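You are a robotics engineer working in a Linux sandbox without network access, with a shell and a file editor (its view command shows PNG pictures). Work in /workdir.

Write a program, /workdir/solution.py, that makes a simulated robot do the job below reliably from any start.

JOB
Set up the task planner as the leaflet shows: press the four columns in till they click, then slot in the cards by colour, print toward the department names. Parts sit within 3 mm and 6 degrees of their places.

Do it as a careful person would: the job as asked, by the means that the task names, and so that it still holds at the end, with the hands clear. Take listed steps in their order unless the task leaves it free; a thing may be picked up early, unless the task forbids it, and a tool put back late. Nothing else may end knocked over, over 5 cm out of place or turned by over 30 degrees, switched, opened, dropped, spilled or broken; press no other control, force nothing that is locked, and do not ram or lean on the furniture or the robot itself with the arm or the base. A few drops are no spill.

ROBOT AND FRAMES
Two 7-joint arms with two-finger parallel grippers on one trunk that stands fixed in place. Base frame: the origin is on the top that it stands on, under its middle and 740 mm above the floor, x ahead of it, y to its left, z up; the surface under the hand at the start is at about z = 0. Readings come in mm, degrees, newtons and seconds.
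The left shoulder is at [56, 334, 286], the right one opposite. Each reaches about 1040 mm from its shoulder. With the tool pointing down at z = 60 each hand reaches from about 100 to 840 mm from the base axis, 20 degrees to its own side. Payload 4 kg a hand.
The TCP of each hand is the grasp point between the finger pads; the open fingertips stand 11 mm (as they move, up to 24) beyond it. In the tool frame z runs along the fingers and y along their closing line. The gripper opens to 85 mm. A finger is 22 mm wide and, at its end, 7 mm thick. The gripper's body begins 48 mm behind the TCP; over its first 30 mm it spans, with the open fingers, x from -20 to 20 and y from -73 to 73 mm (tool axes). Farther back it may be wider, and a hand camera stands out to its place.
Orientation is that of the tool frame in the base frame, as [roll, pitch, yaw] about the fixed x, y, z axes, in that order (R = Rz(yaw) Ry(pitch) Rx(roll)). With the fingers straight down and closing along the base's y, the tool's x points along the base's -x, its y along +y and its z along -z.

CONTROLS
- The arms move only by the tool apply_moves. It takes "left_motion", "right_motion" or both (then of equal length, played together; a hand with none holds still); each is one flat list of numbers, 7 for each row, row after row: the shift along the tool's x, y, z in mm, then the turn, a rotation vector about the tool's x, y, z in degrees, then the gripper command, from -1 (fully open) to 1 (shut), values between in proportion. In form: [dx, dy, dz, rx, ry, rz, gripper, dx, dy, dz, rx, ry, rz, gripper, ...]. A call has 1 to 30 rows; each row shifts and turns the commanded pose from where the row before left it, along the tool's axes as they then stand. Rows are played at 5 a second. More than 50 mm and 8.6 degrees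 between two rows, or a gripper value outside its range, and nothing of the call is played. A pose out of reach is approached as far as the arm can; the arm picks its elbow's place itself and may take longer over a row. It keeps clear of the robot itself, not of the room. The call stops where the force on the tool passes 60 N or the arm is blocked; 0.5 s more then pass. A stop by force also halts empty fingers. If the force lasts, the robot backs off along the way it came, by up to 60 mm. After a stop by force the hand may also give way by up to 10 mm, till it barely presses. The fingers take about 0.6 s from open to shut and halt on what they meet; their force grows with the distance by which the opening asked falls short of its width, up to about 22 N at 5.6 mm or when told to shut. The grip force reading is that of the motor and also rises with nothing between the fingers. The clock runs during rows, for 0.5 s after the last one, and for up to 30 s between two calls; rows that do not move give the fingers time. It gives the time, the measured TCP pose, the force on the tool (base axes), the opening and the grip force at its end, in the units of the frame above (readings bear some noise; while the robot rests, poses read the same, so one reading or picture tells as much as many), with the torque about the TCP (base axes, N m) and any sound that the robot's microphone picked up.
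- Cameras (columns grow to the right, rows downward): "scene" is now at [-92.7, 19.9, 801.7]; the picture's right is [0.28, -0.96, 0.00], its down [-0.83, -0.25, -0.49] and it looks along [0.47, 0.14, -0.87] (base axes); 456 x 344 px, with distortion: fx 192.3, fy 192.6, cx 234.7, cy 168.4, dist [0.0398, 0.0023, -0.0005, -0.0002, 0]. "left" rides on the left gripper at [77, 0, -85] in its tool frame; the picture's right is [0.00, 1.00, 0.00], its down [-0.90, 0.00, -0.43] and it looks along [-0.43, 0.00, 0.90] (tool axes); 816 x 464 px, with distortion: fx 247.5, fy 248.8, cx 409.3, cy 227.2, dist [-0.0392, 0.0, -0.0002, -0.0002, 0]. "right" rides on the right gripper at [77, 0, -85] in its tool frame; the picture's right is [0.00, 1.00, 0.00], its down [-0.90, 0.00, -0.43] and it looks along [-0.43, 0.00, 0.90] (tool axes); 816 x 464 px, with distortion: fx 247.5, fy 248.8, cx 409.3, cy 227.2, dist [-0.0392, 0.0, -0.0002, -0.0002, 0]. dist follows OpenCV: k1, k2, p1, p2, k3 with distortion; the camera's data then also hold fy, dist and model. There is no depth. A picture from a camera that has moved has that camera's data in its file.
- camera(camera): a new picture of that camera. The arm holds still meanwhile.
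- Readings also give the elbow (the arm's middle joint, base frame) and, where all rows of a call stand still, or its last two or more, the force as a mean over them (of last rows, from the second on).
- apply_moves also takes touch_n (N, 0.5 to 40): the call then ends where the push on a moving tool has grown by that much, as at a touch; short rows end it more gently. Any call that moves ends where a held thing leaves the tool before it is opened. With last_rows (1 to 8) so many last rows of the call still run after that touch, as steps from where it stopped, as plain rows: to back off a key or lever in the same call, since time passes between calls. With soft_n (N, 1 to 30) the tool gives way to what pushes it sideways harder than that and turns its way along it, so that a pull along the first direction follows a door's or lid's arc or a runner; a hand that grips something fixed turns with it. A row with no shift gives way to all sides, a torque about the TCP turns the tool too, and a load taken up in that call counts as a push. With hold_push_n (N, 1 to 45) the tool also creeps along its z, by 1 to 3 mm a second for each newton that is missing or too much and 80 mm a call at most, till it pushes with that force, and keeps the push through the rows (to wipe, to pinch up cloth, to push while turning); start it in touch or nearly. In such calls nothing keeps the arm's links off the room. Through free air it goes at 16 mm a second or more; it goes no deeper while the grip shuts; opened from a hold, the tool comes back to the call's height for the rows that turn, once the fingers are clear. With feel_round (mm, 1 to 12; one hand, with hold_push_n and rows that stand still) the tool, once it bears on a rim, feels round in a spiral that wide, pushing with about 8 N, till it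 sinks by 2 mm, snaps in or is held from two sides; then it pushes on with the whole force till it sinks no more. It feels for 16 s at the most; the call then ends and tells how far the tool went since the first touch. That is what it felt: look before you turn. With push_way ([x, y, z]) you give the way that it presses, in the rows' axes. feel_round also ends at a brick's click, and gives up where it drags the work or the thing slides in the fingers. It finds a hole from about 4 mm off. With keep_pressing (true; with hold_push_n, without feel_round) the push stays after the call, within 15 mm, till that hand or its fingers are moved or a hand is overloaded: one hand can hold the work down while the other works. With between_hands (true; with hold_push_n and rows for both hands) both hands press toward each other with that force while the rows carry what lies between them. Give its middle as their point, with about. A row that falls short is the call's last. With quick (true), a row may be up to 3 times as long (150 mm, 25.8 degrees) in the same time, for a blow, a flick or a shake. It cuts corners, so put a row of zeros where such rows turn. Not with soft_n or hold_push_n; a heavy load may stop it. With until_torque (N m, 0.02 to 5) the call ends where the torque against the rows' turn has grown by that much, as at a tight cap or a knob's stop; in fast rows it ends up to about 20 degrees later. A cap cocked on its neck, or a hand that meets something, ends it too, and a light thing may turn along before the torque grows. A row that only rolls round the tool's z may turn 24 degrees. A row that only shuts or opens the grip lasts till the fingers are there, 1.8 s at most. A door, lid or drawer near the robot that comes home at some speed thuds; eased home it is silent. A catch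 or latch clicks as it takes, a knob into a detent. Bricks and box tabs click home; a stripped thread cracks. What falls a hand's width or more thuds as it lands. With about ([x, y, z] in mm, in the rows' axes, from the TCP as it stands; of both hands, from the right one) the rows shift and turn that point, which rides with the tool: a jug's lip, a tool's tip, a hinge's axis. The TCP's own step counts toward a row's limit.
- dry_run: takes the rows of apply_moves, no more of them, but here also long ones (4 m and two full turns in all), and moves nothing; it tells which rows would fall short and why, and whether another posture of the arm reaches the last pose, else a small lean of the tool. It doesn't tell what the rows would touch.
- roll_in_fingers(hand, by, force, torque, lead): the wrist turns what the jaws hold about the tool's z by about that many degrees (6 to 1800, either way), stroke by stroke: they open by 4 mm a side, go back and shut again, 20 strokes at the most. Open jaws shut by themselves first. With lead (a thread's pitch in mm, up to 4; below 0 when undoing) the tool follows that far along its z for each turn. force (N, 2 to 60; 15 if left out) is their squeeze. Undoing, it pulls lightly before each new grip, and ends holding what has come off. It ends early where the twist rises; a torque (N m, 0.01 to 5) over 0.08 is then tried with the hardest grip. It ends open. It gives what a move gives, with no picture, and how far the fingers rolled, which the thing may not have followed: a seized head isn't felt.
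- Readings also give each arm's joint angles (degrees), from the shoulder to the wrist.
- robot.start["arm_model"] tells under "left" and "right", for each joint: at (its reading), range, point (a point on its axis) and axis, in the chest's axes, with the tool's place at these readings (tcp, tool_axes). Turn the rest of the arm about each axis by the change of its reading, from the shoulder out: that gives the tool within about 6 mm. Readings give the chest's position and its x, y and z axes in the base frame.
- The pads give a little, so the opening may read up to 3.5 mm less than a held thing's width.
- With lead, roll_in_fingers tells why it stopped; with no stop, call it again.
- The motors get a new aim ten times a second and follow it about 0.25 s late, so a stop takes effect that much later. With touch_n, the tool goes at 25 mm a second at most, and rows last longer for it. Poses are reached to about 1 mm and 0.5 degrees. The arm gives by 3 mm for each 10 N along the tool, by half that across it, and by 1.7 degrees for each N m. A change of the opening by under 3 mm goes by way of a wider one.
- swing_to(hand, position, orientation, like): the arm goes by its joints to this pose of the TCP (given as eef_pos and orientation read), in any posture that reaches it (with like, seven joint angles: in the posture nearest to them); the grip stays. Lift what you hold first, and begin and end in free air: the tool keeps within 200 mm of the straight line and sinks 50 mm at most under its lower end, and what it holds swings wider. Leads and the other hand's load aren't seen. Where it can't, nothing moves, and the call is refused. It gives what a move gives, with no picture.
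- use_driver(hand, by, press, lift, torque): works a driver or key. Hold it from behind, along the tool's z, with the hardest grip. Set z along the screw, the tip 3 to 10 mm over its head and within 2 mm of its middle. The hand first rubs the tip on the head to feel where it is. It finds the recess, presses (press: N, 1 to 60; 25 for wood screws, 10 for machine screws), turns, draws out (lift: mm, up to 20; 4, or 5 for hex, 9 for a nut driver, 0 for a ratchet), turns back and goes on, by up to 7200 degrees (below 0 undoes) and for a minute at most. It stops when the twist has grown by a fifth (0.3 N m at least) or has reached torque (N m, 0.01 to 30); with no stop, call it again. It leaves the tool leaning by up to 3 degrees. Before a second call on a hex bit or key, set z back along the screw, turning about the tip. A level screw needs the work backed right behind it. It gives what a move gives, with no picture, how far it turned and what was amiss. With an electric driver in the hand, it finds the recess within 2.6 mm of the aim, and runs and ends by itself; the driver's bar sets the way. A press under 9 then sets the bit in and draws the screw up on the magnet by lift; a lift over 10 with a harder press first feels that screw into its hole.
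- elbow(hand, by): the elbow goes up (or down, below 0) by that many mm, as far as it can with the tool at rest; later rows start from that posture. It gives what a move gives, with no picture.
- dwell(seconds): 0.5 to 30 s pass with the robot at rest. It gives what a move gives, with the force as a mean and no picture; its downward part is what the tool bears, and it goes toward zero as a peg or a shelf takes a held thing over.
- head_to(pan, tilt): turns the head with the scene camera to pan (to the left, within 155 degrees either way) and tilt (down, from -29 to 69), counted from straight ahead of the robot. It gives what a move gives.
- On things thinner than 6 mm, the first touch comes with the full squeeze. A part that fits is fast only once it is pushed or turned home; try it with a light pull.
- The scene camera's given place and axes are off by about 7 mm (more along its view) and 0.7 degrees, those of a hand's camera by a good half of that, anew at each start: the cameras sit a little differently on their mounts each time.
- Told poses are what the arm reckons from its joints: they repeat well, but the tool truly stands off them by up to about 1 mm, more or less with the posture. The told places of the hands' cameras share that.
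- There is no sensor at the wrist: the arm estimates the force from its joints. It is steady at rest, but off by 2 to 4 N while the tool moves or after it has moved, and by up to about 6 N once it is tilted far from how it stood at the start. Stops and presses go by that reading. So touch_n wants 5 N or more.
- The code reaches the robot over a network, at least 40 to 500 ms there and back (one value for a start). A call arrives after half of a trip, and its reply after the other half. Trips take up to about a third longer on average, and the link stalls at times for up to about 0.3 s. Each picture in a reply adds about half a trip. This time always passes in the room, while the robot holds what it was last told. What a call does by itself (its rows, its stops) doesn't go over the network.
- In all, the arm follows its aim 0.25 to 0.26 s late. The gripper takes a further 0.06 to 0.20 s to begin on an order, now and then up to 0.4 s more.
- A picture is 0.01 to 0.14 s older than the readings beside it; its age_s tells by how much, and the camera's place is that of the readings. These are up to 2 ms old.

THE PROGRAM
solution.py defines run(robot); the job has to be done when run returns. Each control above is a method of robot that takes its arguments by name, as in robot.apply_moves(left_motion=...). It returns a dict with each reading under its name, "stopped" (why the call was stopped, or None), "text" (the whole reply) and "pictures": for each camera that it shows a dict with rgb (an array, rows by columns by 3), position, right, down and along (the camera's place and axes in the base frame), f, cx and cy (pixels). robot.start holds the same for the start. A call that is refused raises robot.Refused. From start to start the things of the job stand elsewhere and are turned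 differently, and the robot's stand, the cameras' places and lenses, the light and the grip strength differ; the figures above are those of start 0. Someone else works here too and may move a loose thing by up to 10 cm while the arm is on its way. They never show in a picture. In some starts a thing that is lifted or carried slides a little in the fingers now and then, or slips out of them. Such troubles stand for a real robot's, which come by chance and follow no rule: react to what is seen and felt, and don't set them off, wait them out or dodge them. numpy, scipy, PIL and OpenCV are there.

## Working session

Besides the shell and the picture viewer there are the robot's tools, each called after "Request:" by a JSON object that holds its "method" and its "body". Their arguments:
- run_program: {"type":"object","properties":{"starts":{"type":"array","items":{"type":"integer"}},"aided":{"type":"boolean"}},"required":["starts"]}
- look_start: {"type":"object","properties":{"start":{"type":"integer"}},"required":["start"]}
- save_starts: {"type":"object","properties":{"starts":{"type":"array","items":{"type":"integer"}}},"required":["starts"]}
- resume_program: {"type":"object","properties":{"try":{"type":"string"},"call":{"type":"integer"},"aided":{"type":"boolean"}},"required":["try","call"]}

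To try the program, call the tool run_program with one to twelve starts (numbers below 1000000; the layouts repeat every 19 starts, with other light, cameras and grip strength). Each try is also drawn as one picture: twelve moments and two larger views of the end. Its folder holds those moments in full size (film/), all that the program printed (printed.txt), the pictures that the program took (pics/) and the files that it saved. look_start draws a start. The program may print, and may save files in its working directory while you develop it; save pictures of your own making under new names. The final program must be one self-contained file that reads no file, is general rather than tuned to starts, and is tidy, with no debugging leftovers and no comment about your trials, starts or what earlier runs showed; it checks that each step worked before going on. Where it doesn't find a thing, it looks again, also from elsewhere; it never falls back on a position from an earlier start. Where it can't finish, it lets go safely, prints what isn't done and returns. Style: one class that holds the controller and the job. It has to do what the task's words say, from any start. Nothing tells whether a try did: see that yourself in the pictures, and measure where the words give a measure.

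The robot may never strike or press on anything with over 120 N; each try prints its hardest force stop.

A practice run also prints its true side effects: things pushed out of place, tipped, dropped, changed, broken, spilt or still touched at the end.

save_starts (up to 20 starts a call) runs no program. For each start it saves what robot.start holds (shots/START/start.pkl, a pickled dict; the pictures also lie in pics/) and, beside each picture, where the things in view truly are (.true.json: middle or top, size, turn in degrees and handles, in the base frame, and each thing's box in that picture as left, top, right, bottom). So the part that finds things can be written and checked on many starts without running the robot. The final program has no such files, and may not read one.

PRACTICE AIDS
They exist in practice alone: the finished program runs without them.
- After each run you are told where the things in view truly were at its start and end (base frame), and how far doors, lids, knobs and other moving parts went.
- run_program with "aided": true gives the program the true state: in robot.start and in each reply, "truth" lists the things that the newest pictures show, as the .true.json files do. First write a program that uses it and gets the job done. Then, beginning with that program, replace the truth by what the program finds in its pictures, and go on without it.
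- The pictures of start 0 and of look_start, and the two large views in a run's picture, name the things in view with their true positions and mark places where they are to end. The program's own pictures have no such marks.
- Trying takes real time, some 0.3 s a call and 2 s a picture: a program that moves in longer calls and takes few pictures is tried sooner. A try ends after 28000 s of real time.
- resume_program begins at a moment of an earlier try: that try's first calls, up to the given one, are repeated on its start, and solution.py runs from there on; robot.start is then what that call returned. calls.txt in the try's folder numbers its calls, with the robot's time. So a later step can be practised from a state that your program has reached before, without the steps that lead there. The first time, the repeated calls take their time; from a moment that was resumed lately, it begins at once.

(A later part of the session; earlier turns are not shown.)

```bash
cd /workdir; mkdir -p dev; cat > dev/mot.py <<'E'
import numpy as np, cv2, pickle, time
from scipy.spatial.transform import Rotation as Rot
def Rdown(yaw,tilt=0):
    """tool pointing down; yaw = heading of camera view (0: looks along +x); tilt leans fingers toward heading"""
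    return Rot.from_euler('z',yaw,degrees=True).as_matrix()@Rot.from_euler('y',-tilt,degrees=True).as_matrix()@np.diag([-1.,1,-1])
class M:
    def __init__(s,robot):
        s.r=robot; s.last=robot.start; s.g={'left':-1,'right':-1}; s.n=0
    def pose(s,h):
        return np.array(s.last[h+'_eef_pos'],float),Rot.from_euler('xyz',s.last[h+'_orientation'],degrees=True).as_matrix()
    def rows(s,h,p,R,g,step=45,ang=8,p0=None,R0=None):
        if p0 is None: p0,R0=s.pose(h)
        p=np.array(p,float); rv=Rot.from_matrix(R0.T@R).as_rotvec()
        n=int(max(1,np.ceil(np.linalg.norm(p-p0)/step),np.ceil(np.degrees(np.linalg.norm(rv))/ang)))
        out=[]
        for i in range(n):
            Ri=R0@Rot.from_rotvec(rv*i/n).as_matrix()
            out.append(list(Ri.T@(p-p0)/n)+list(np.degrees(rv)/n)+[g])
        return out
    def play(s,h,rows,**k):
        for i in range(0,len(rows),30):
            s.last=s.r.apply_moves(**{h+'_motion':[float(x) for r in rows[i:i+30] for x in r]},**k)
            if s.last['stopped']: print('STOP',s.last['stopped']); break
        return s.last
    def go(s,h,p,R,g=None,step=45,**k):
        if g is not None: s.g[h]=g
        s.play(h,s.rows(h,p,R,s.g[h],step),**k)
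        q,Q=s.pose(h)
        print(h,'to',np.round(p,1),'err',np.round(q-p,1),np.degrees(Rot.from_matrix(Q@R.T).as_rotvec()).round(2),'F',s.last[h+'_contact_force'],'open',s.last[h+'_opening'],'J',s.last[h+'_joint angles'],'t',s.last['t'],list(s.last.get('pictures',{})))
    def shot(s,c):
        r=s.r.camera(camera=c); return r['pictures'][c]
E
cat > dev/e1.py <<'E'
def run(robot):
    m=M(robot)
    m.go('right',[380,-200,300],Rdown(0))
    print(m.last['text'])
    m.go('left',[400,160,250],Rdown(0,30)); r=robot.camera(camera='left'); print(r['text'], r.keys())
    for y in (260,60):
      for x,z in ((500,190),(470,100)):
        m.go('left',[x-30,y,z+30],Rdown(0,25)); m.shot('left')
    m.go('left',[350,140,200],Rdown(0,-25)); m.shot('left')
    m.go('left',[350,140,100],Rdown(0,-10)); m.shot('left')
    m.go('left',[350,140,220],Rdown(0,0))
    m.go('left',[380,430,220],Rdown(0,-25)); m.shot('left')
    m.go('left',[380,400,140],Rdown(0,-10)); m.shot('left')
    m.go('left',[380,400,200],Rdown(0,0))
    m.go('left',[300,280,170],Rdown(80,0))
    m.go('left',[380,290,90],Rdown(80,10)); m.shot('left')
    m.go('left',[380,290,250],Rdown(80,0))
    m.go('right',[300,-150,170],Rdown(0,-20)); m.shot('right')
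    m.go('right',[200,-150,110],Rdown(0,10)); m.shot('right')
    m.go('right',[200,-150,250],Rdown(0,0))
    m.go('right',[350,-150,250],Rdown(90,0))
    m.go('right',[300,-270,120],Rdown(90,10)); m.shot('right')
    m.go('right',[350,-150,250],Rdown(90,0))
E
cat dev/mot.py dev/e1.py > solution.py
```

```text
(no output)
```

Request:
{"method": "run_program", "body": {"starts": [0], "aided": true}}

```text
start 0: the program ran to its end; ended at 54 s after 34 calls; force stops 0; side effects: none; picture: runs/003_start0/film.png
truly, at the start (base frame, mm): planner base middle [286.0, 140.0, 8.0], turned 170.0 degrees; red planner card middle [296.0, -151.0, 36.0], turned -96.0 degrees; yellow planner card middle [224.0, -215.0, 36.0], turned -96.0 degrees; blue planner card middle [369.0, -88.0, 36.0], turned -96.0 degrees; green planner card middle [257.0, -218.0, 36.0], turned -96.0 degrees; red planner card middle [238.0, -75.0, 36.0], turned -96.0 degrees; red planner card middle [329.0, -155.0, 36.0], turned -96.0 degrees; green planner card middle [355.0, -228.0, 36.0], turned -96.0 degrees; yellow planner card middle [270.0, -79.0, 36.0], turned -96.0 degrees; yellow planner card middle [289.0, -221.0, 36.0], turned -96.0 degrees; blue planner card middle [231.0, -145.0, 36.0], turned -96.0 degrees; green planner card middle [362.0, -158.0, 36.0], turned -96.0 degrees; green planner card middle [303.0, -82.0, 36.0], turned -96.0 degrees; blue planner card middle [322.0, -224.0, 36.0], turned -96.0 degrees; yellow planner card middle [264.0, -148.0, 36.0], turned -96.0 degrees; red planner card middle [336.0, -85.0, 36.0], turned -96.0 degrees
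truly, at the end (base frame, mm): planner base middle [286.0, 140.0, 8.0], turned 170.0 degrees; red planner card middle [296.0, -151.0, 36.0], turned -96.0 degrees; yellow planner card middle [224.0, -215.0, 36.0], turned -96.0 degrees; blue planner card middle [369.0, -88.0, 36.0], turned -96.0 degrees; green planner card middle [257.0, -218.0, 36.0], turned -96.0 degrees; red planner card middle [238.0, -75.0, 36.0], turned -96.0 degrees; red planner card middle [329.0, -155.0, 36.0], turned -96.0 degrees; green planner card middle [355.0, -228.0, 36.0], turned -96.0 degrees; yellow planner card middle [270.0, -79.0, 36.0], turned -96.0 degrees; yellow planner card middle [289.0, -221.0, 36.0], turned -96.0 degrees; blue planner card middle [231.0, -145.0, 36.0], turned -96.0 degrees; green planner card middle [362.0, -158.0, 36.0], turned -96.0 degrees; green planner card middle [303.0, -82.0, 36.0], turned -96.0 degrees; blue planner card middle [322.0, -224.0, 36.0], turned -96.0 degrees; yellow planner card middle [264.0, -148.0, 36.0], turned -96.0 degrees; red planner card middle [336.0, -85.0, 36.0], turned -96.0 degrees
18  0.6  -0.02] F [-0.1, -1.1, 0.6] open 85.3 J [7.2, 27.6, -51.6, 105.6, 53.8, 53.5, 94.8] t 12.2 []
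left to [440  60 130] err [ 1.  -0.8  0.1] [-0.18 -0.3  -0.28] F [-0.7, -0.4, -0.6] open 85.3 J [16.9, 32.9, -42.1, 117.3, 70.5, 43.5, 72.4] t 14.2 []
left to [350 140 200] err [0.  0.  0.3] [ 0.  -0.3  0.3] F [1.1, 0.5, 1.7] open 85.3 J [-14.2, 47.6, -69.4, 94.1, 24.2, 83.6, 119.9] t 17.1 []
left to [350 140 100] err [-1.   0.2 -0.7] [ 0.   0.4 -0.2] F [-1.3, -0.9, 1.1] open 85.3 J [-10.8, 46.3, -62.1, 112.4, 39.3, 57.7, 109.4] t 19.1 []
left to [350 140 220] err [-0.4  0.5  0.7] [-0.1 -0.3  0.3] F [0.4, 0.0, 0.2] open 85.3 J [-20.3, 28.6, -75.2, 110.1, 30.9, 65.2, 112.7] t 21.1 []
left to [380 430 220] err [ 1.6 -0.1  0.6] [-0.18  0.   -0.12] F [1.2, 0.0, 1.5] open 85.3 J [-51.6, 48.0, -72.9, 91.7, 35.4, 98.3, 152.8] t 23.4 []
left to [380 400 140] err [-0.5 -0.2 -0.2] [ 0.39  0.1  -0.17] F [0.5, 0.2, 1.2] open 85.3 J [-57.5, 54.2, -83.1, 112.1, 50.7, 79.2, 134.8] t 25.3 []
left to [380 400 200] err [0.5 0.3 0.1] [ 0.2  0.1 -0.2] F [-0.4, -1.5, 0.7] open 85.3 J [-67.8, 46.9, -94.7, 114.9, 48.5, 76.7, 136.3] t 27.1 []
left to [300 280 170] err [ 0.7 -0.2  0.1] [ 0.08 -0.12  0.4 ] F [0.2, -2.0, 1.0] open 85.3 J [-53.5, 17.5, -77.3, 130.7, 23.5, 47.8, 60.1] t 30.2 []
left to [380 290  90] err [-0.1 -1.8 -0.6] [-0.65  0.32 -0.27] F [-0.7, -2.4, 0.8] open 85.3 J [-19.1, 33.7, -48.5, 125.6, 50.3, 46.0, 34.8] t 31.7 []
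left to [380 290 250] err [-1.3  0.   1. ] [ 0.31 -0.56 -0.1 ] F [-0.4, -1.3, 0.4] open 85.3 J [-52.6, 18.6, -75.2, 110.5, 20.3, 65.6, 69.7] t 33.9 []
right to [ 300 -150  170] err [-0.2 -0.3 -0.1] [-0.  -0.1 -0. ] F [-1.2, 0.2, -0.4] open 85.3 J [6.1, 25.3, -28.8, 110.1, 0.9, 64.1, 145.2] t 35.7 []
right to [ 200 -150  110] err [ 0.9  0.4 -0.1] [-0.1   0.2  -0.12] F [0.2, 0.1, 0.0] open 85.3 J [31.9, 12.9, -36.7, 144.7, 39.9, 26.7, 76.0] t 39.0 []
right to [ 200 -150  250] err [-1.6  0.2  0. ] [ 0.4 -0.6  0.4] F [1.0, 1.3, -0.6] open 85.3 J [10.7, -8.7, -35.3, 123.9, -5.5, 62.6, 137.2] t 41.7 []
right to [ 350 -150  250] err [ 0.5 -0.6 -1.3] [-0.4  0.7 -0. ] F [-1.3, 0.0, 0.3] open 85.3 J [157.6, -58.5, 67.3, 109.5, 51.8, 98.1, 173.6] t 49.3 []
right to [ 300 -270  120] err [ 0.1 -0.5 -0.5] [ 0.1  -0.3  -0.15] F [0.0, 0.1, -0.1] open 85.3 J [133.5, -81.7, 59.0, 140.4, 62.3, 92.5, 170.6] t 51.3 []
right to [ 350 -150  250] err [0.  0.6 0.7] [ 0.   0.3 -0.2] F [-0.1, -1.0, 0.0] open 85.3 J [158.7, -60.4, 65.0, 109.6, 52.9, 100.4, 171.3] t 53.7 []
```

```bash
cd /workdir; ls runs/003_start0 runs/003_start0/pics; head -c 3500 runs/003_start0/printed.txt; cat runs/003_start0/calls.txt | head -20
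```

```text
runs/003_start0:
calls.txt
film
film.png
pics
printed.txt
solution.py

runs/003_start0/pics:
000_left.json
000_left.png
000_right.json
000_right.png
000_scene.json
000_scene.png
003_left.json
003_left.png
006_left.json
006_left.png
008_left.json
008_left.png
011_left.json
011_left.png
013_left.json
013_left.png
015_left.json
015_left.png
018_left.json
018_left.png
022_left.json
022_left.png
024_left.json
024_left.png
029_left.json
029_left.png
033_right.json
033_right.png
035_right.json
035_right.png
041_right.json
041_right.png
right to [ 380 -200  300] err [-0.5 -0.3  0.4] [0.1 0.  0. ] F [0.8, 0.2, -1.2] open 85.3 J [-1.4, 7.5, -26.3, 100.7, 3.4, 72.5, 154.2] t 1.7 []
t: 1.7
left_eef_pos: [444.3, 313.2, 292.1]
left_orientation: [-180.0, 0.0, -179.9]
left_contact_force: [0.3, -0.6, 0.2]
left_torque: [0.01, 0.14, -0.01]
left_opening: 85.3
left_gripper_force: 0.1
left_joint angles: [-42.9, 22.3, -63.2, 94.8, 20.5, 75.6, 156.1]
left_elbow: [167.0, 441.9, 677.0]
right_eef_pos: [379.5, -200.3, 300.4]
right_orientation: [179.9, 0.0, -180.0]
right_contact_force: [0.8, 0.2, -1.2]
right_torque: [-0.05, -0.14, -0.15]
right_opening: 85.3
right_gripper_force: 0.1
right_joint angles: [-1.4, 7.5, -26.3, 100.7, 3.4, 72.5, 154.2]
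right_elbow: [112.1, -337.2, 702.9]
right joints allow a turn about the tool's z of: [330.0, -20.0]
chest position: [-0.0, -0.0, 285.8]
chest axes: [[1.0, -0.0001, 0.0], [0.0001, 1.0, 0.0], [0.0, 0.0, 1.0]]
head pan, tilt: [16.5, 60.4]
left to [400 160 250] err [ 0.1 -0.5 -0.2] [ 0.26 -0.    0.05] F [-1.0, -0.6, -0.6] open 85.3 J [-26.8, 5.4, -72.3, 125.2, 43.8, 39.0, 104.2] t 3.8 []
taken dict_keys(['stopped', 'text', 'taken', 'truth', 'pictures'])
left to [470 260 220] err [-0.1  0.6 -0.2] [-0.09 -0.1   0.06] F [0.2, 0.0, -0.2] open 85.3 J [-40.7, 16.1, -64.9, 122.5, 44.4, 33.7, 125.6] t 6.6 []
left to [440 260 130] err [ 0.8 -0.6  0.2] [-0.18 -0.2   0.02] F [-0.3, -1.1, 0.4] open 85.3 J [-15.0, 20.5, -37.7, 135.9, 82.9, 20.1, 83.6] t 9.6 []
left to [470  60 220] err [-0.8 -0.1 -0.7] [ 0.18  0.6  -0.02] F [-0.1, -1.1, 0.6] open 85.3 J [7.2, 27.6, -51.6, 105.6, 53.8, 53.5, 94.8] t 12.2 []
left to [440  60 130] err [ 1.  -0.8  0.1] [-0.18 -0.3  -0.28] F [-0.7, -0.4, -0.6] open 85.3 J [16.9, 32.9, -42.1, 117.3, 70.5, 43.5, 72.4] t 14.2 []
left to [350 140 200] err [0.  0.  0.3] [ 0.  -0.3  0.3] F [1.1, 0.5, 1.7] open 85.3 J [-14.2, 47.6, -69.4, 94.1, 24.2, 83.6, 119.9] t 17.1 []
left to [350 140 100] err [-1.   0.2 -0.7] [ 0.   0.4 -0.2] F [-1.3, -0.9, 1.1] open 85.3 J [-10.8, 46.3, -62.1, 112.4, 39.3, 57.7, 109.4] t 19.1 []
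left to [350 140 220] err [-0.4  0.5  0.7] [-0.1 -0.3  0.3] F [0.4, 0.0, 0.2] open 85.3 J [-20.3, 28.6, -75.2, 110.1, 30.9, 65.2, 112.7] t 21.1 []
left to [380 430 220] err [ 1.6 -0.1  0.6] [-0.18  0.   -0.12] F [1.2, 0.0, 1.5] open 85.3 J [-51.6, 48.0, -72.9, 91.7, 35.4, 98.3, 152.8] t 23.4 []
left to [380 400 140] err [-0.5 -0.2 -0.2] [ 0.39  0.1  -0.17] F [0.5, 0.2, 1.2] open 85.3 J [-57.5, 54.2, -83.1, 112.1, 50.7, 79.2, 134.8] t 25.3 []
left to [380 400 200] err [0.5 0.3 0.1] [ 0.2  0.1 -0.2] F [-0.4, -1.5, 0.7] open 85.3 J [-67.8, 46.9, -94.7, 114.9, 48.5, 76.7, 136.3] t 27.1 []
left to [300 280 170] err [ 0.7 -0.2  0.1] [ 0.08 -0.12  0.4 ] F [0.2, -2.0, 1.0] open 85.3 J [-53.5, 17.5, -77.3, 130.7, 23.5, 47.8, 60.1] t 30.2 []
left to [380 290  90] err [-0.1 -1.8 -0.6] [-0.65  0.32 -0.27] F [-0.7, -2.4, 0.8] open 85.3 J [-19.1, 33.7, -48.5, 125.6, 50.3, 46.0, 34.8] t 31.7 []
left to [380 290 250] err [-1.3  0.   1. ] [ 0.31 -0.56 -0.1 ] F [-0.4, -1.3, 0.4] open 85.3 J [-52.6, 18.6, -75.2, 110.5, 20.3, 65.6, 69.7] t 33.9 []
right to [ 300 -150  170] err [-0.2 -0.3 -0.1] [-0.  -0.1 -0. ] F [-1.2, 0.2, -0.4] open 85.3 J [6.1, 25.3, -28.8, 110.1, 0.9, 64.1, 145.2] t 35.7 []
right to [ 200 -150  110] err [ 0.9  0.4 -0.1] [-0.1   0.2  -0.12] F [0.2, 0.1, 0.0] open 85.3 J [31.9, 12.9, -36.7, 144.7, 39.9, 26.7, 76.0] t 39.0 []
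right to [ 200 -150  250] err [-1.6  0.2  0. ] [ 0.4 -0.6  0.4] F [1.0, 1.3, -0.6] open 85.3 J [10.7, -8.7,1 1.7 s apply_moves
2 3.8 s apply_moves
3 4.1 s camera
4 6.6 s apply_moves
5 6.9 s camera
6 9.6 s apply_moves
7 10.0 s camera
8 12.2 s apply_moves
9 12.5 s camera
10 14.2 s apply_moves
11 14.5 s camera
12 17.1 s apply_moves
13 17.5 s camera
14 19.1 s apply_moves
15 19.5 s camera
16 21.1 s apply_moves
17 23.4 s apply_moves
18 23.7 s camera
19 25.3 s apply_moves
20 25.7 s camera
```

View /workdir/runs/003_start0/film.png

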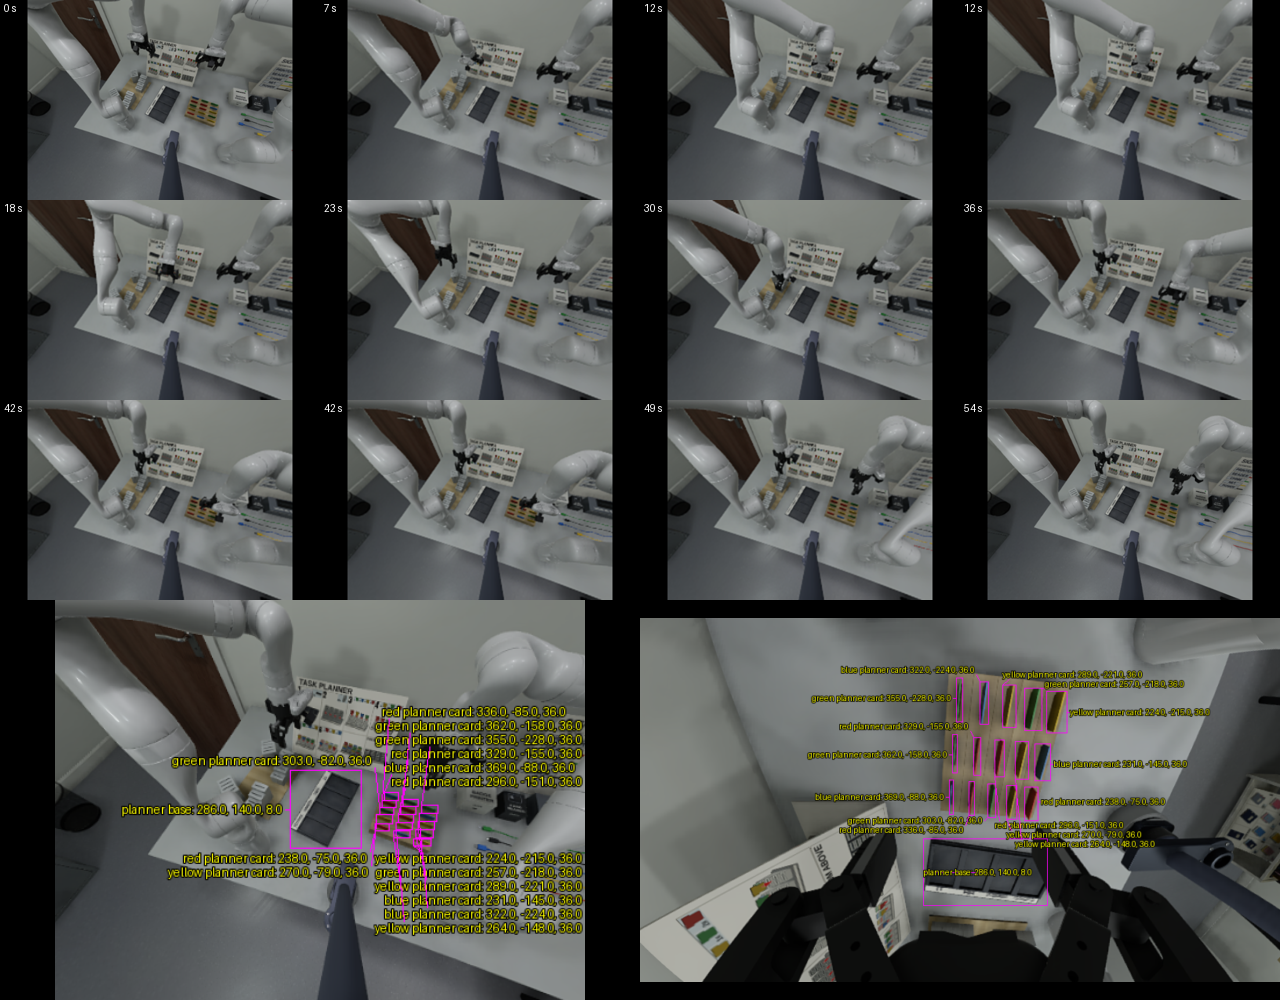

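```bash
cd /workdir; cat > up.py <<'E'
import cv2,sys,numpy as np
# up.py out scale rot file[:x0,y0,x1,y1] ...
out,sc,rot=sys.argv[1],float(sys.argv[2]),int(sys.argv[3]); ims=[]
cols=int(sys.argv[4])
for a in sys.argv[5:]:
    f,*b=a.split(':'); im=cv2.imread(f)
    if b: x0,y0,x1,y1=map(int,b[0].split(',')); im=im[y0:y1,x0:x1]
    if rot: im=im[::-1,::-1]
    ims.append(cv2.resize(im,None,fx=sc,fy=sc,interpolation=cv2.INTER_CUBIC))
H=max(i.shape[0] for i in ims);W=max(i.shape[1] for i in ims)
ims=[np.pad(i,((0,H-i.shape[0]),(0,W-i.shape[1]),(0,0))) for i in ims]
while len(ims)%cols: ims.append(ims[0]*0)
cv2.imwrite(out,np.vstack([np.hstack(ims[i:i+cols]) for i in range(0,len(ims),cols)]))
E
P=runs/003_start0/pics; python up.py v/a.png 1.2 1 2 $P/006_left.png $P/008_left.png $P/011_left.png $P/013_left.png
```

```text
(no output)
```

View /workdir/v/a.png

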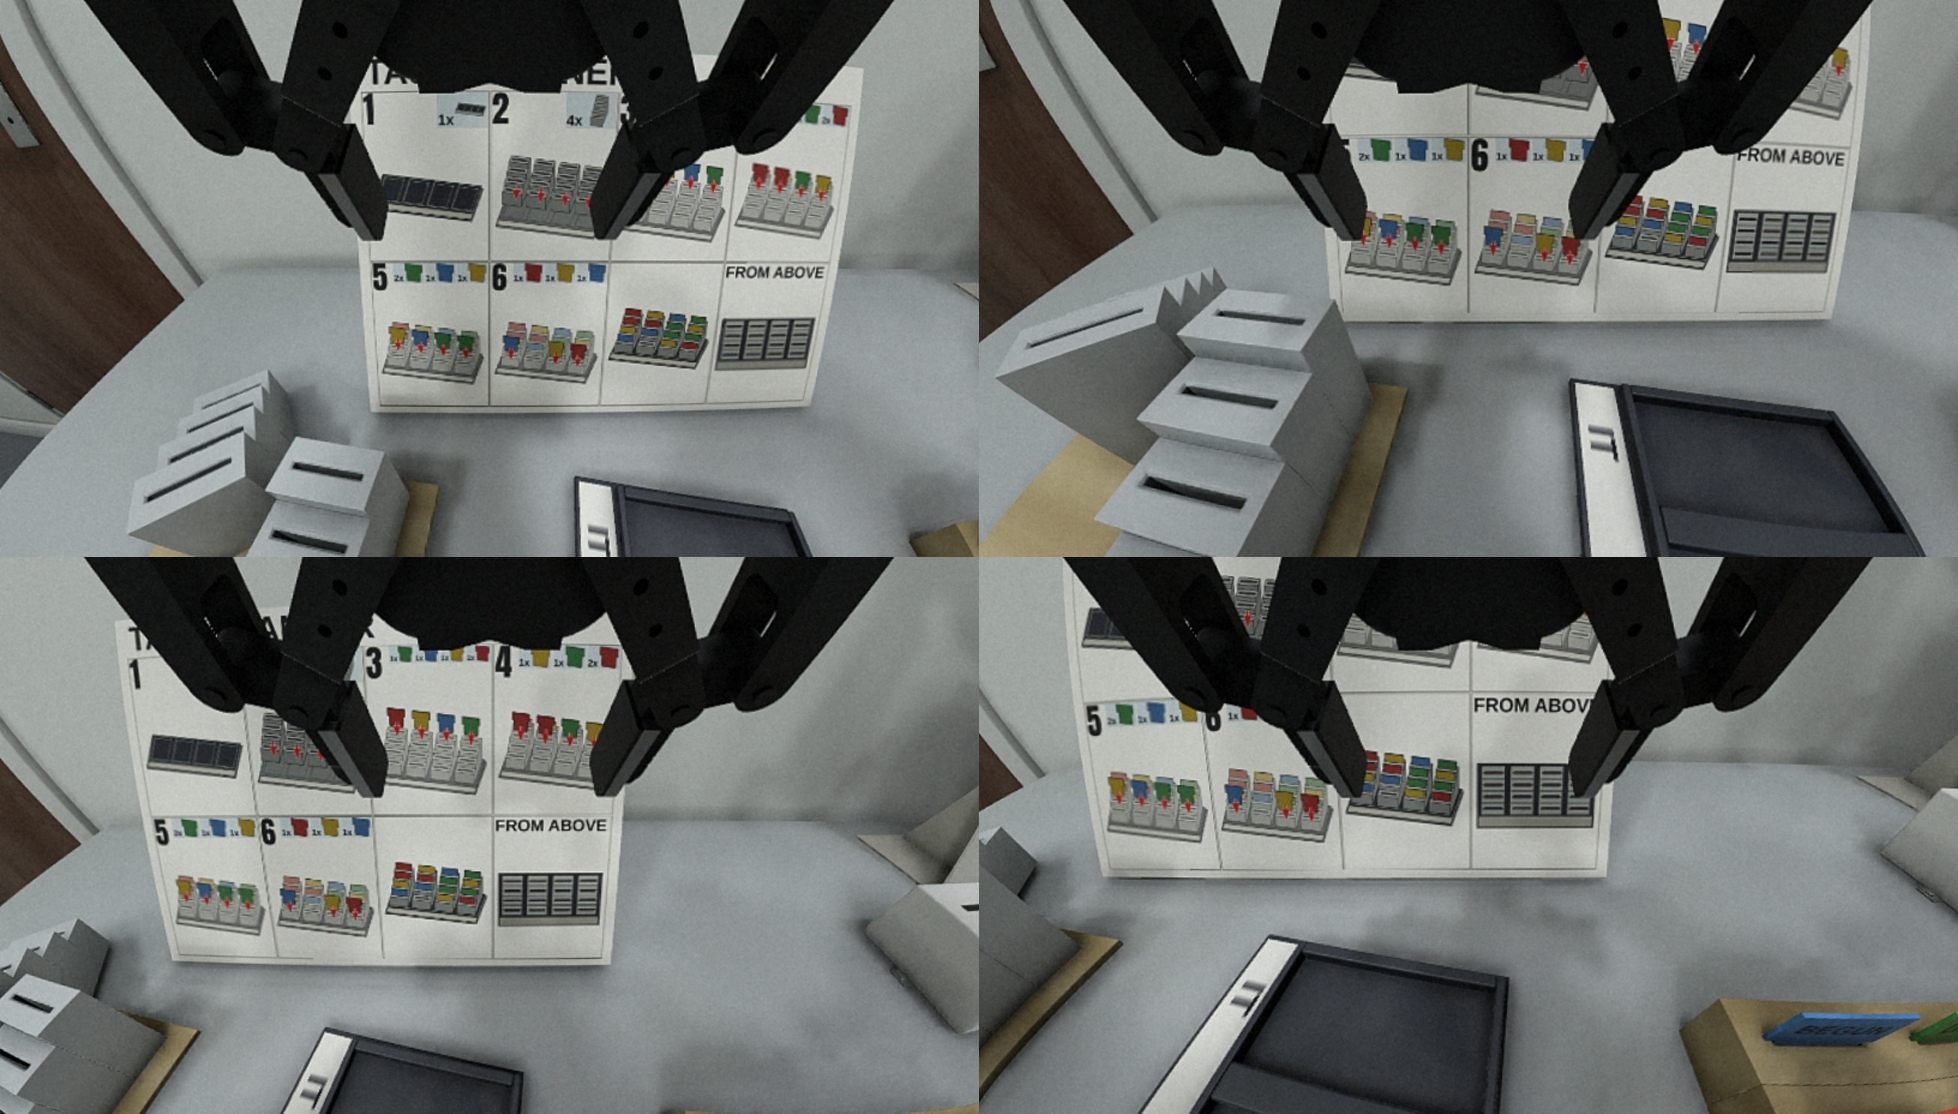

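```bash
cd /workdir; P=runs/003_start0/pics; python up.py v/a.png 1.2 1 2 $P/015_left.png $P/018_left.png $P/022_left.png $P/024_left.png;  python up.py v/b.png 1.2 1 2 $P/029_left.png $P/033_right.png $P/035_right.png $P/041_right.png
```

```text
(no output)
```

View /workdir/v/a.png

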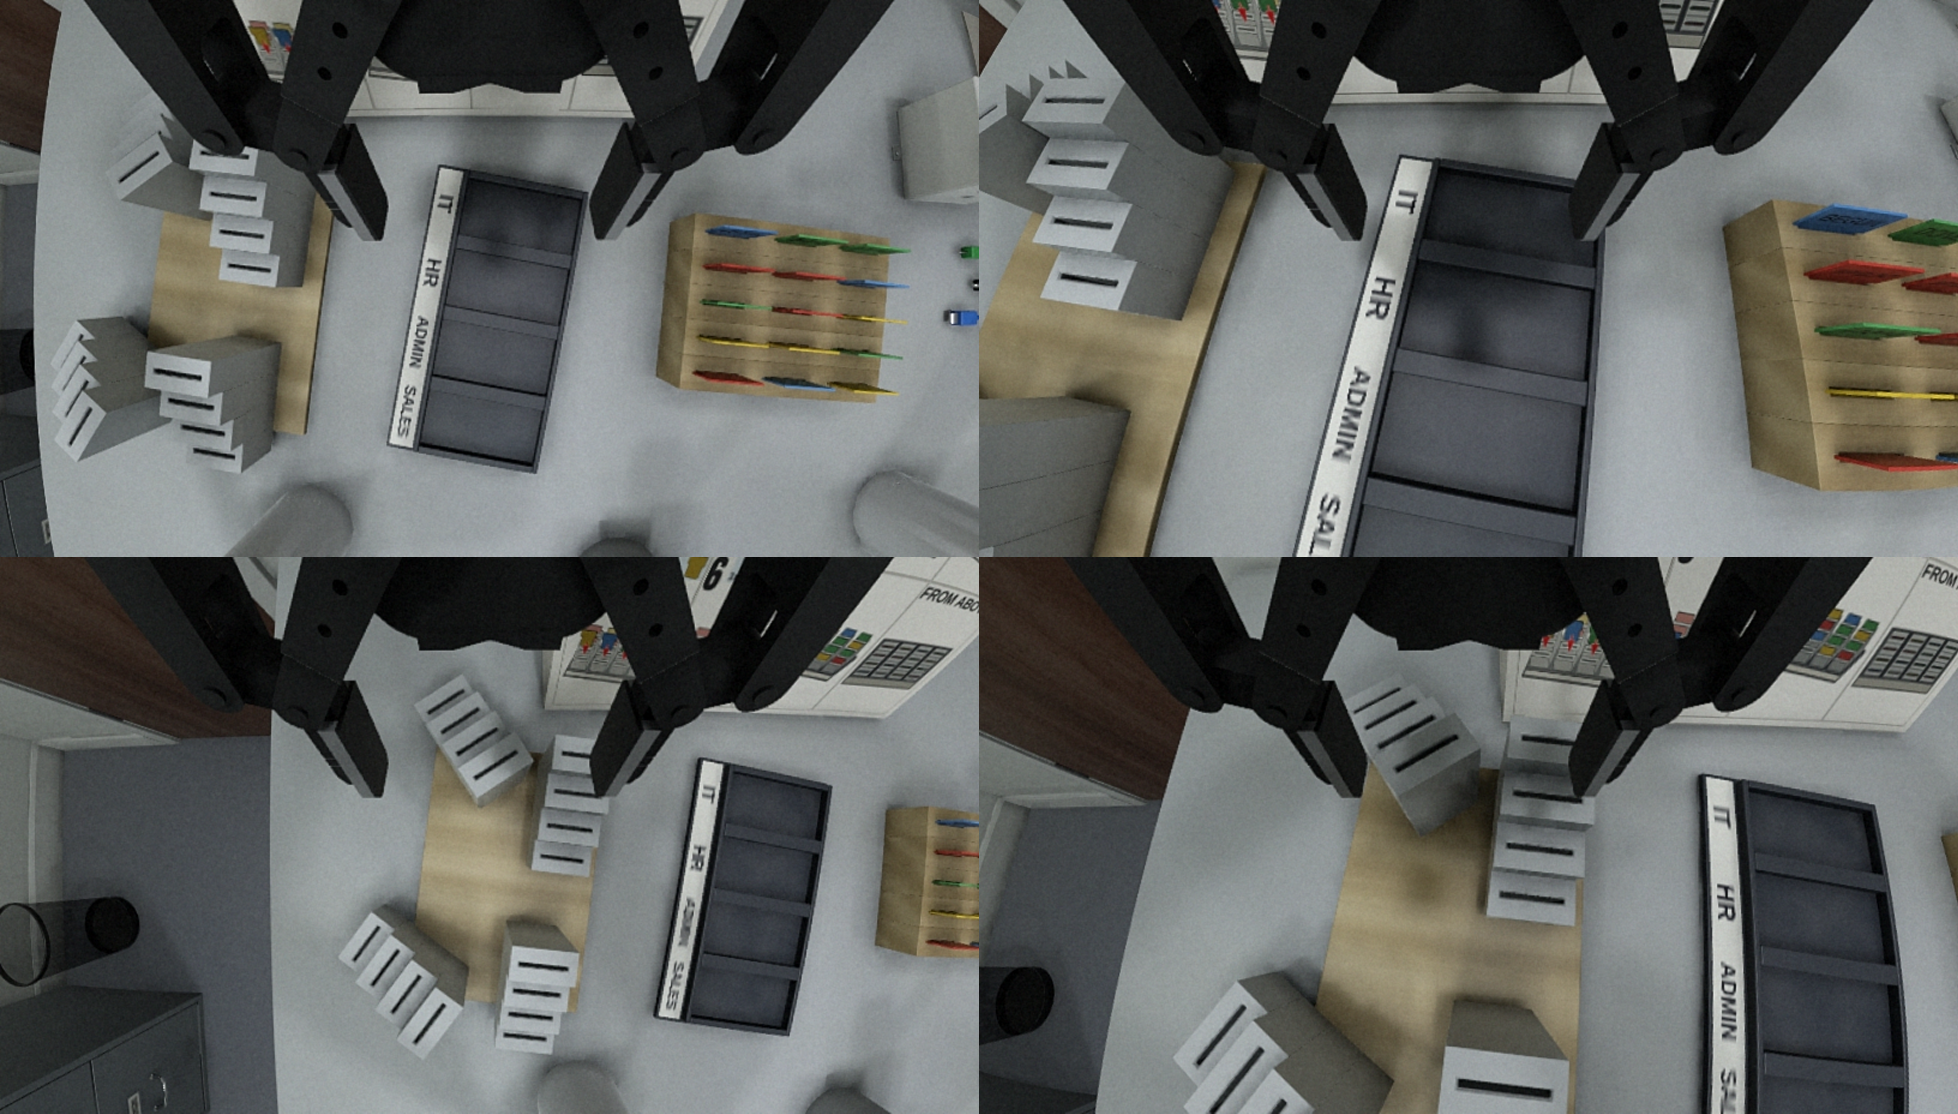

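View /workdir/v/b.png

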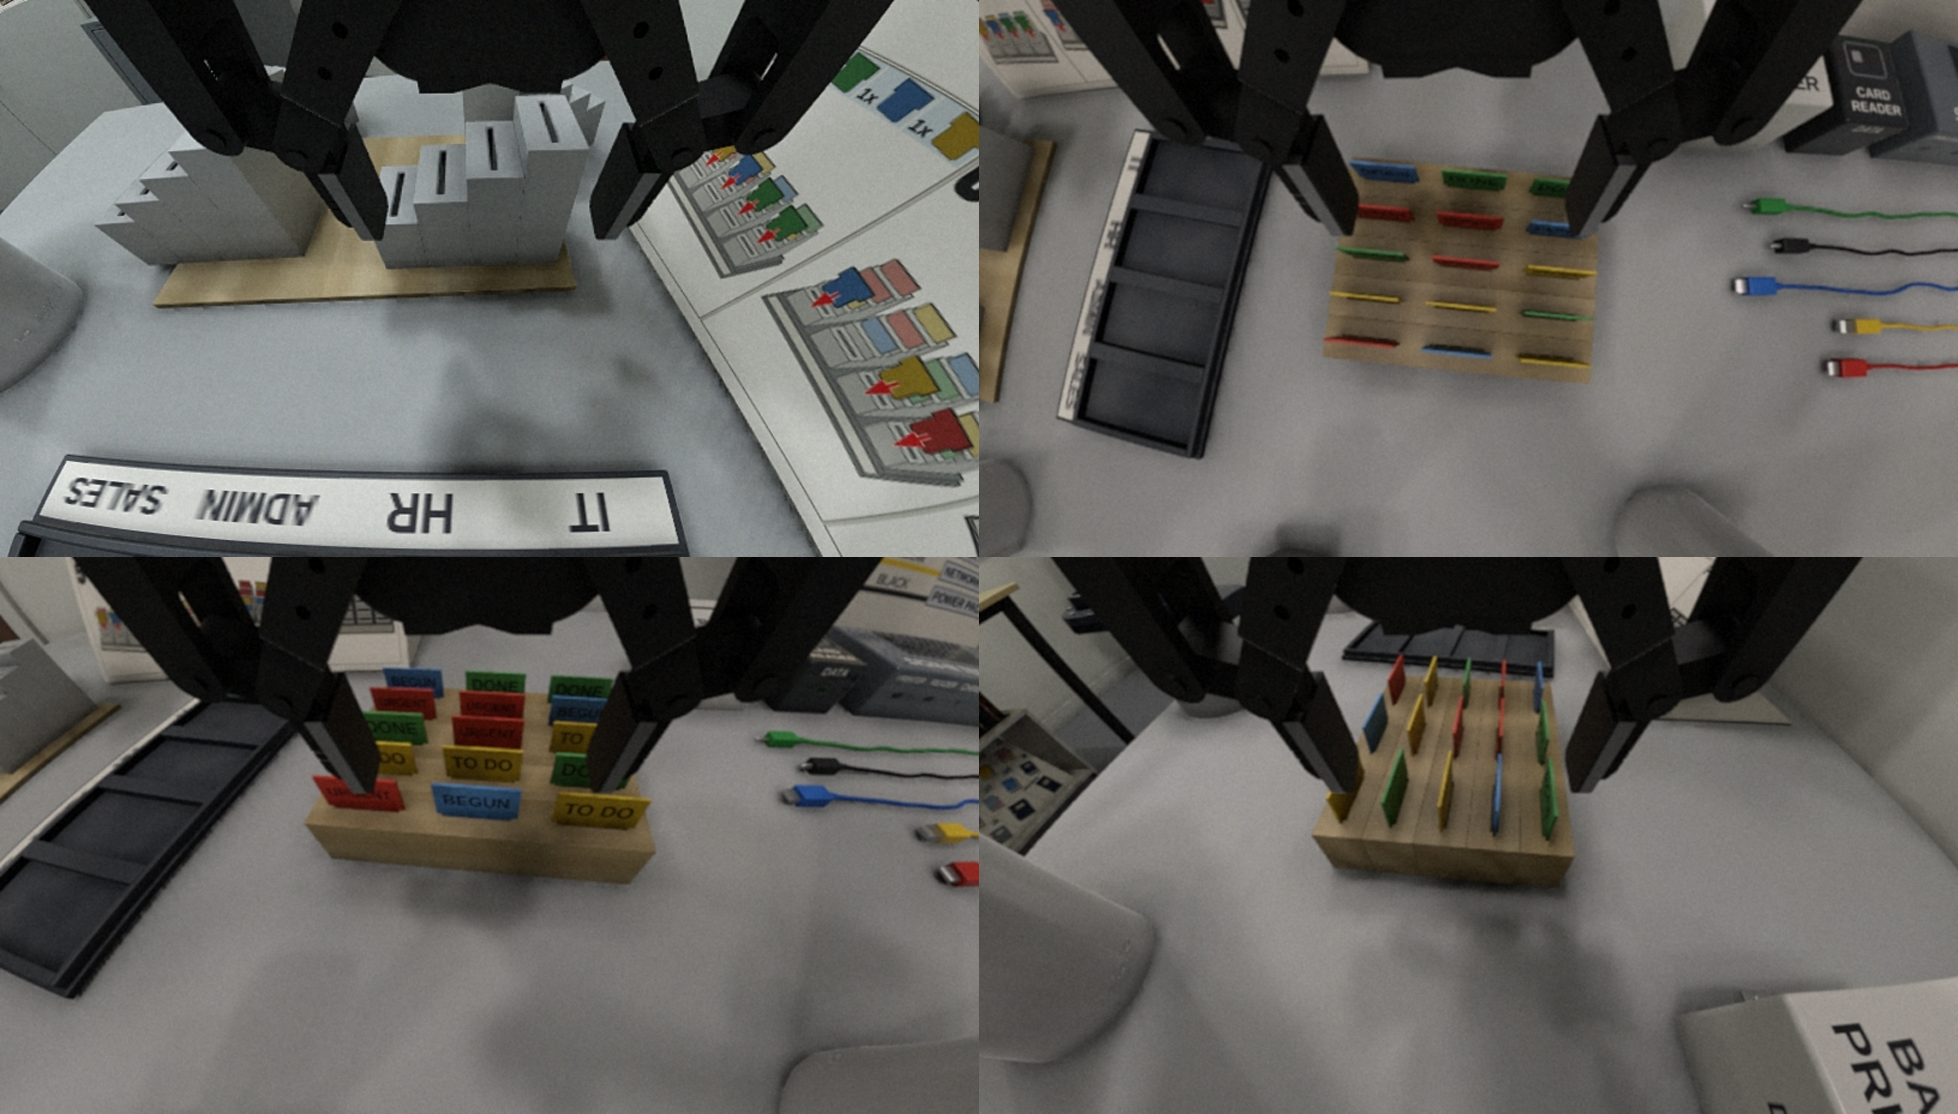

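```bash
cd /workdir; cat > dev/cam.py <<'E'
import numpy as np, cv2, json
class Cam:
    def __init__(s,d,rgb=None):
        s.p=np.array(d['position'],float); R=np.array([d['right'],d['down'],d['along']],float)
        u,_,v=np.linalg.svd(R); s.R=u@v
        s.f=np.array([d['f'],d.get('fy',d['f'])]); s.c=np.array([d['cx'],d['cy']]); s.k=np.array(d['dist'],float); s.rgb=rgb
    def proj(s,P):
        q=(np.asarray(P,float)-s.p)@s.R.T; x=q[...,0]/q[...,2]; y=q[...,1]/q[...,2]; r=x*x+y*y; k=s.k
        g=1+k[0]*r+k[1]*r*r+k[4]*r**3
        return np.stack([x*g+2*k[2]*x*y+k[3]*(r+2*x*x),y*g+k[2]*(r+2*y*y)+2*k[3]*x*y],-1)*s.f+s.c
    def ray(s,uv):
        K=np.array([[s.f[0],0,s.c[0]],[0,s.f[1],s.c[1]],[0,0,1]])
        n=cv2.undistortPointsIter(np.array(uv,float).reshape(-1,1,2),K,s.k,None,None,(3,50,1e-9)).reshape(-1,2)
        return np.c_[n,np.ones(len(n))]@s.R
    def onz(s,uv,z):
        d=s.ray(uv); return s.p+d*((z-s.p[2])/d[:,2:3])
    def warp(s,o,ex,ey,w,h,sc):
        X,Y=np.meshgrid(np.arange(int(w*sc))/sc,np.arange(int(h*sc))/sc)
        uv=s.proj(np.array(o)+X[...,None]*np.array(ex)+Y[...,None]*np.array(ey)).astype(np.float32)
        return cv2.remap(s.rgb,uv[...,0],uv[...,1],cv2.INTER_CUBIC)
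def load(f):
    f=f.replace('.png',''); return Cam(json.load(open(f+'.json')),cv2.imread(f+'.png')[...,::-1].copy())
def tri(obs):
    A=np.zeros((3,3));b=np.zeros(3)
    for c,uv in obs:
        d=c.ray(uv)[0]; d/=np.linalg.norm(d); Q=np.eye(3)-np.outer(d,d); A+=Q; b+=Q@c.p
    P=np.linalg.solve(A,b); return P,[np.round(c.proj(P)-uv,1) for c,uv in obs]
def save(f,im): cv2.imwrite(f,np.ascontiguousarray(im[...,::-1]))
E
cat > t1.py <<'E'
import sys; sys.path.insert(0,'dev')
from cam import *
P='runs/003_start0/pics/'
a=np.radians(170); ex=np.array([np.cos(a),np.sin(a),0]); ey=np.array([np.sin(a),-np.cos(a),0])
ims=[]
for n in ['015_left','018_left']:
    c=load(P+n); im=c.warp(np.array([286,140,16])-160*ex-90*ey,ex,ey,320,180,4)
    ims.append((255*(im/255.)**0.6).astype(np.uint8))
save('v/a.png',np.vstack(ims))
# column corners (coordinates read in the turned 1.2x montage)
def u(x,y): return np.array([815-(x/1.2-0.083),463-(y/1.2-0.083)])
c15,c18,c22,c24,c29=[load(P+n+'_left') for n in ('015','018','022','024','029')]
print(tri([(c18,u(1041-979,297)),(c24,u(1487-979,916-557)),(c15,u(219,279))]))
print(tri([(c18,u(1121-979,311)),(c24,u(1574-979,925-557)),(c15,u(275,287))]))
print(c18.onz(u(1182-979,320),5),c29.onz(u(387,268),5),c29.onz(u(561,262),5))
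print(c29.onz(u(156,307),0),c29.onz(u(155,301),5),c29.onz(u(575,290),0))
E
python t1.py; python up.py v/b.png 4 1 1 runs/003_start0/pics/029_left.png:280,220,540,400
```

```text
(array([321.90895474, 386.49265627,  44.32698086]), [array([ 0.9, -0.4]), array([ 0.1, -0.3]), array([-0.5,  0.5])])
(array([315.14957553, 331.99809513,  42.8698243 ]), [array([1.8, 0.6]), array([ 0.3, -1.5]), array([-1.2,  0.8])])
[[315.48732217 329.71909946   5.        ]] [[319.76239148 329.57751707   5.        ]] [[435.46658679 313.92088419   5.        ]]
[[165.86812149 329.08122342   0.        ]] [[169.16174215 330.05485505   5.        ]] [[439.3576266 293.6300667   0.       ]]
```

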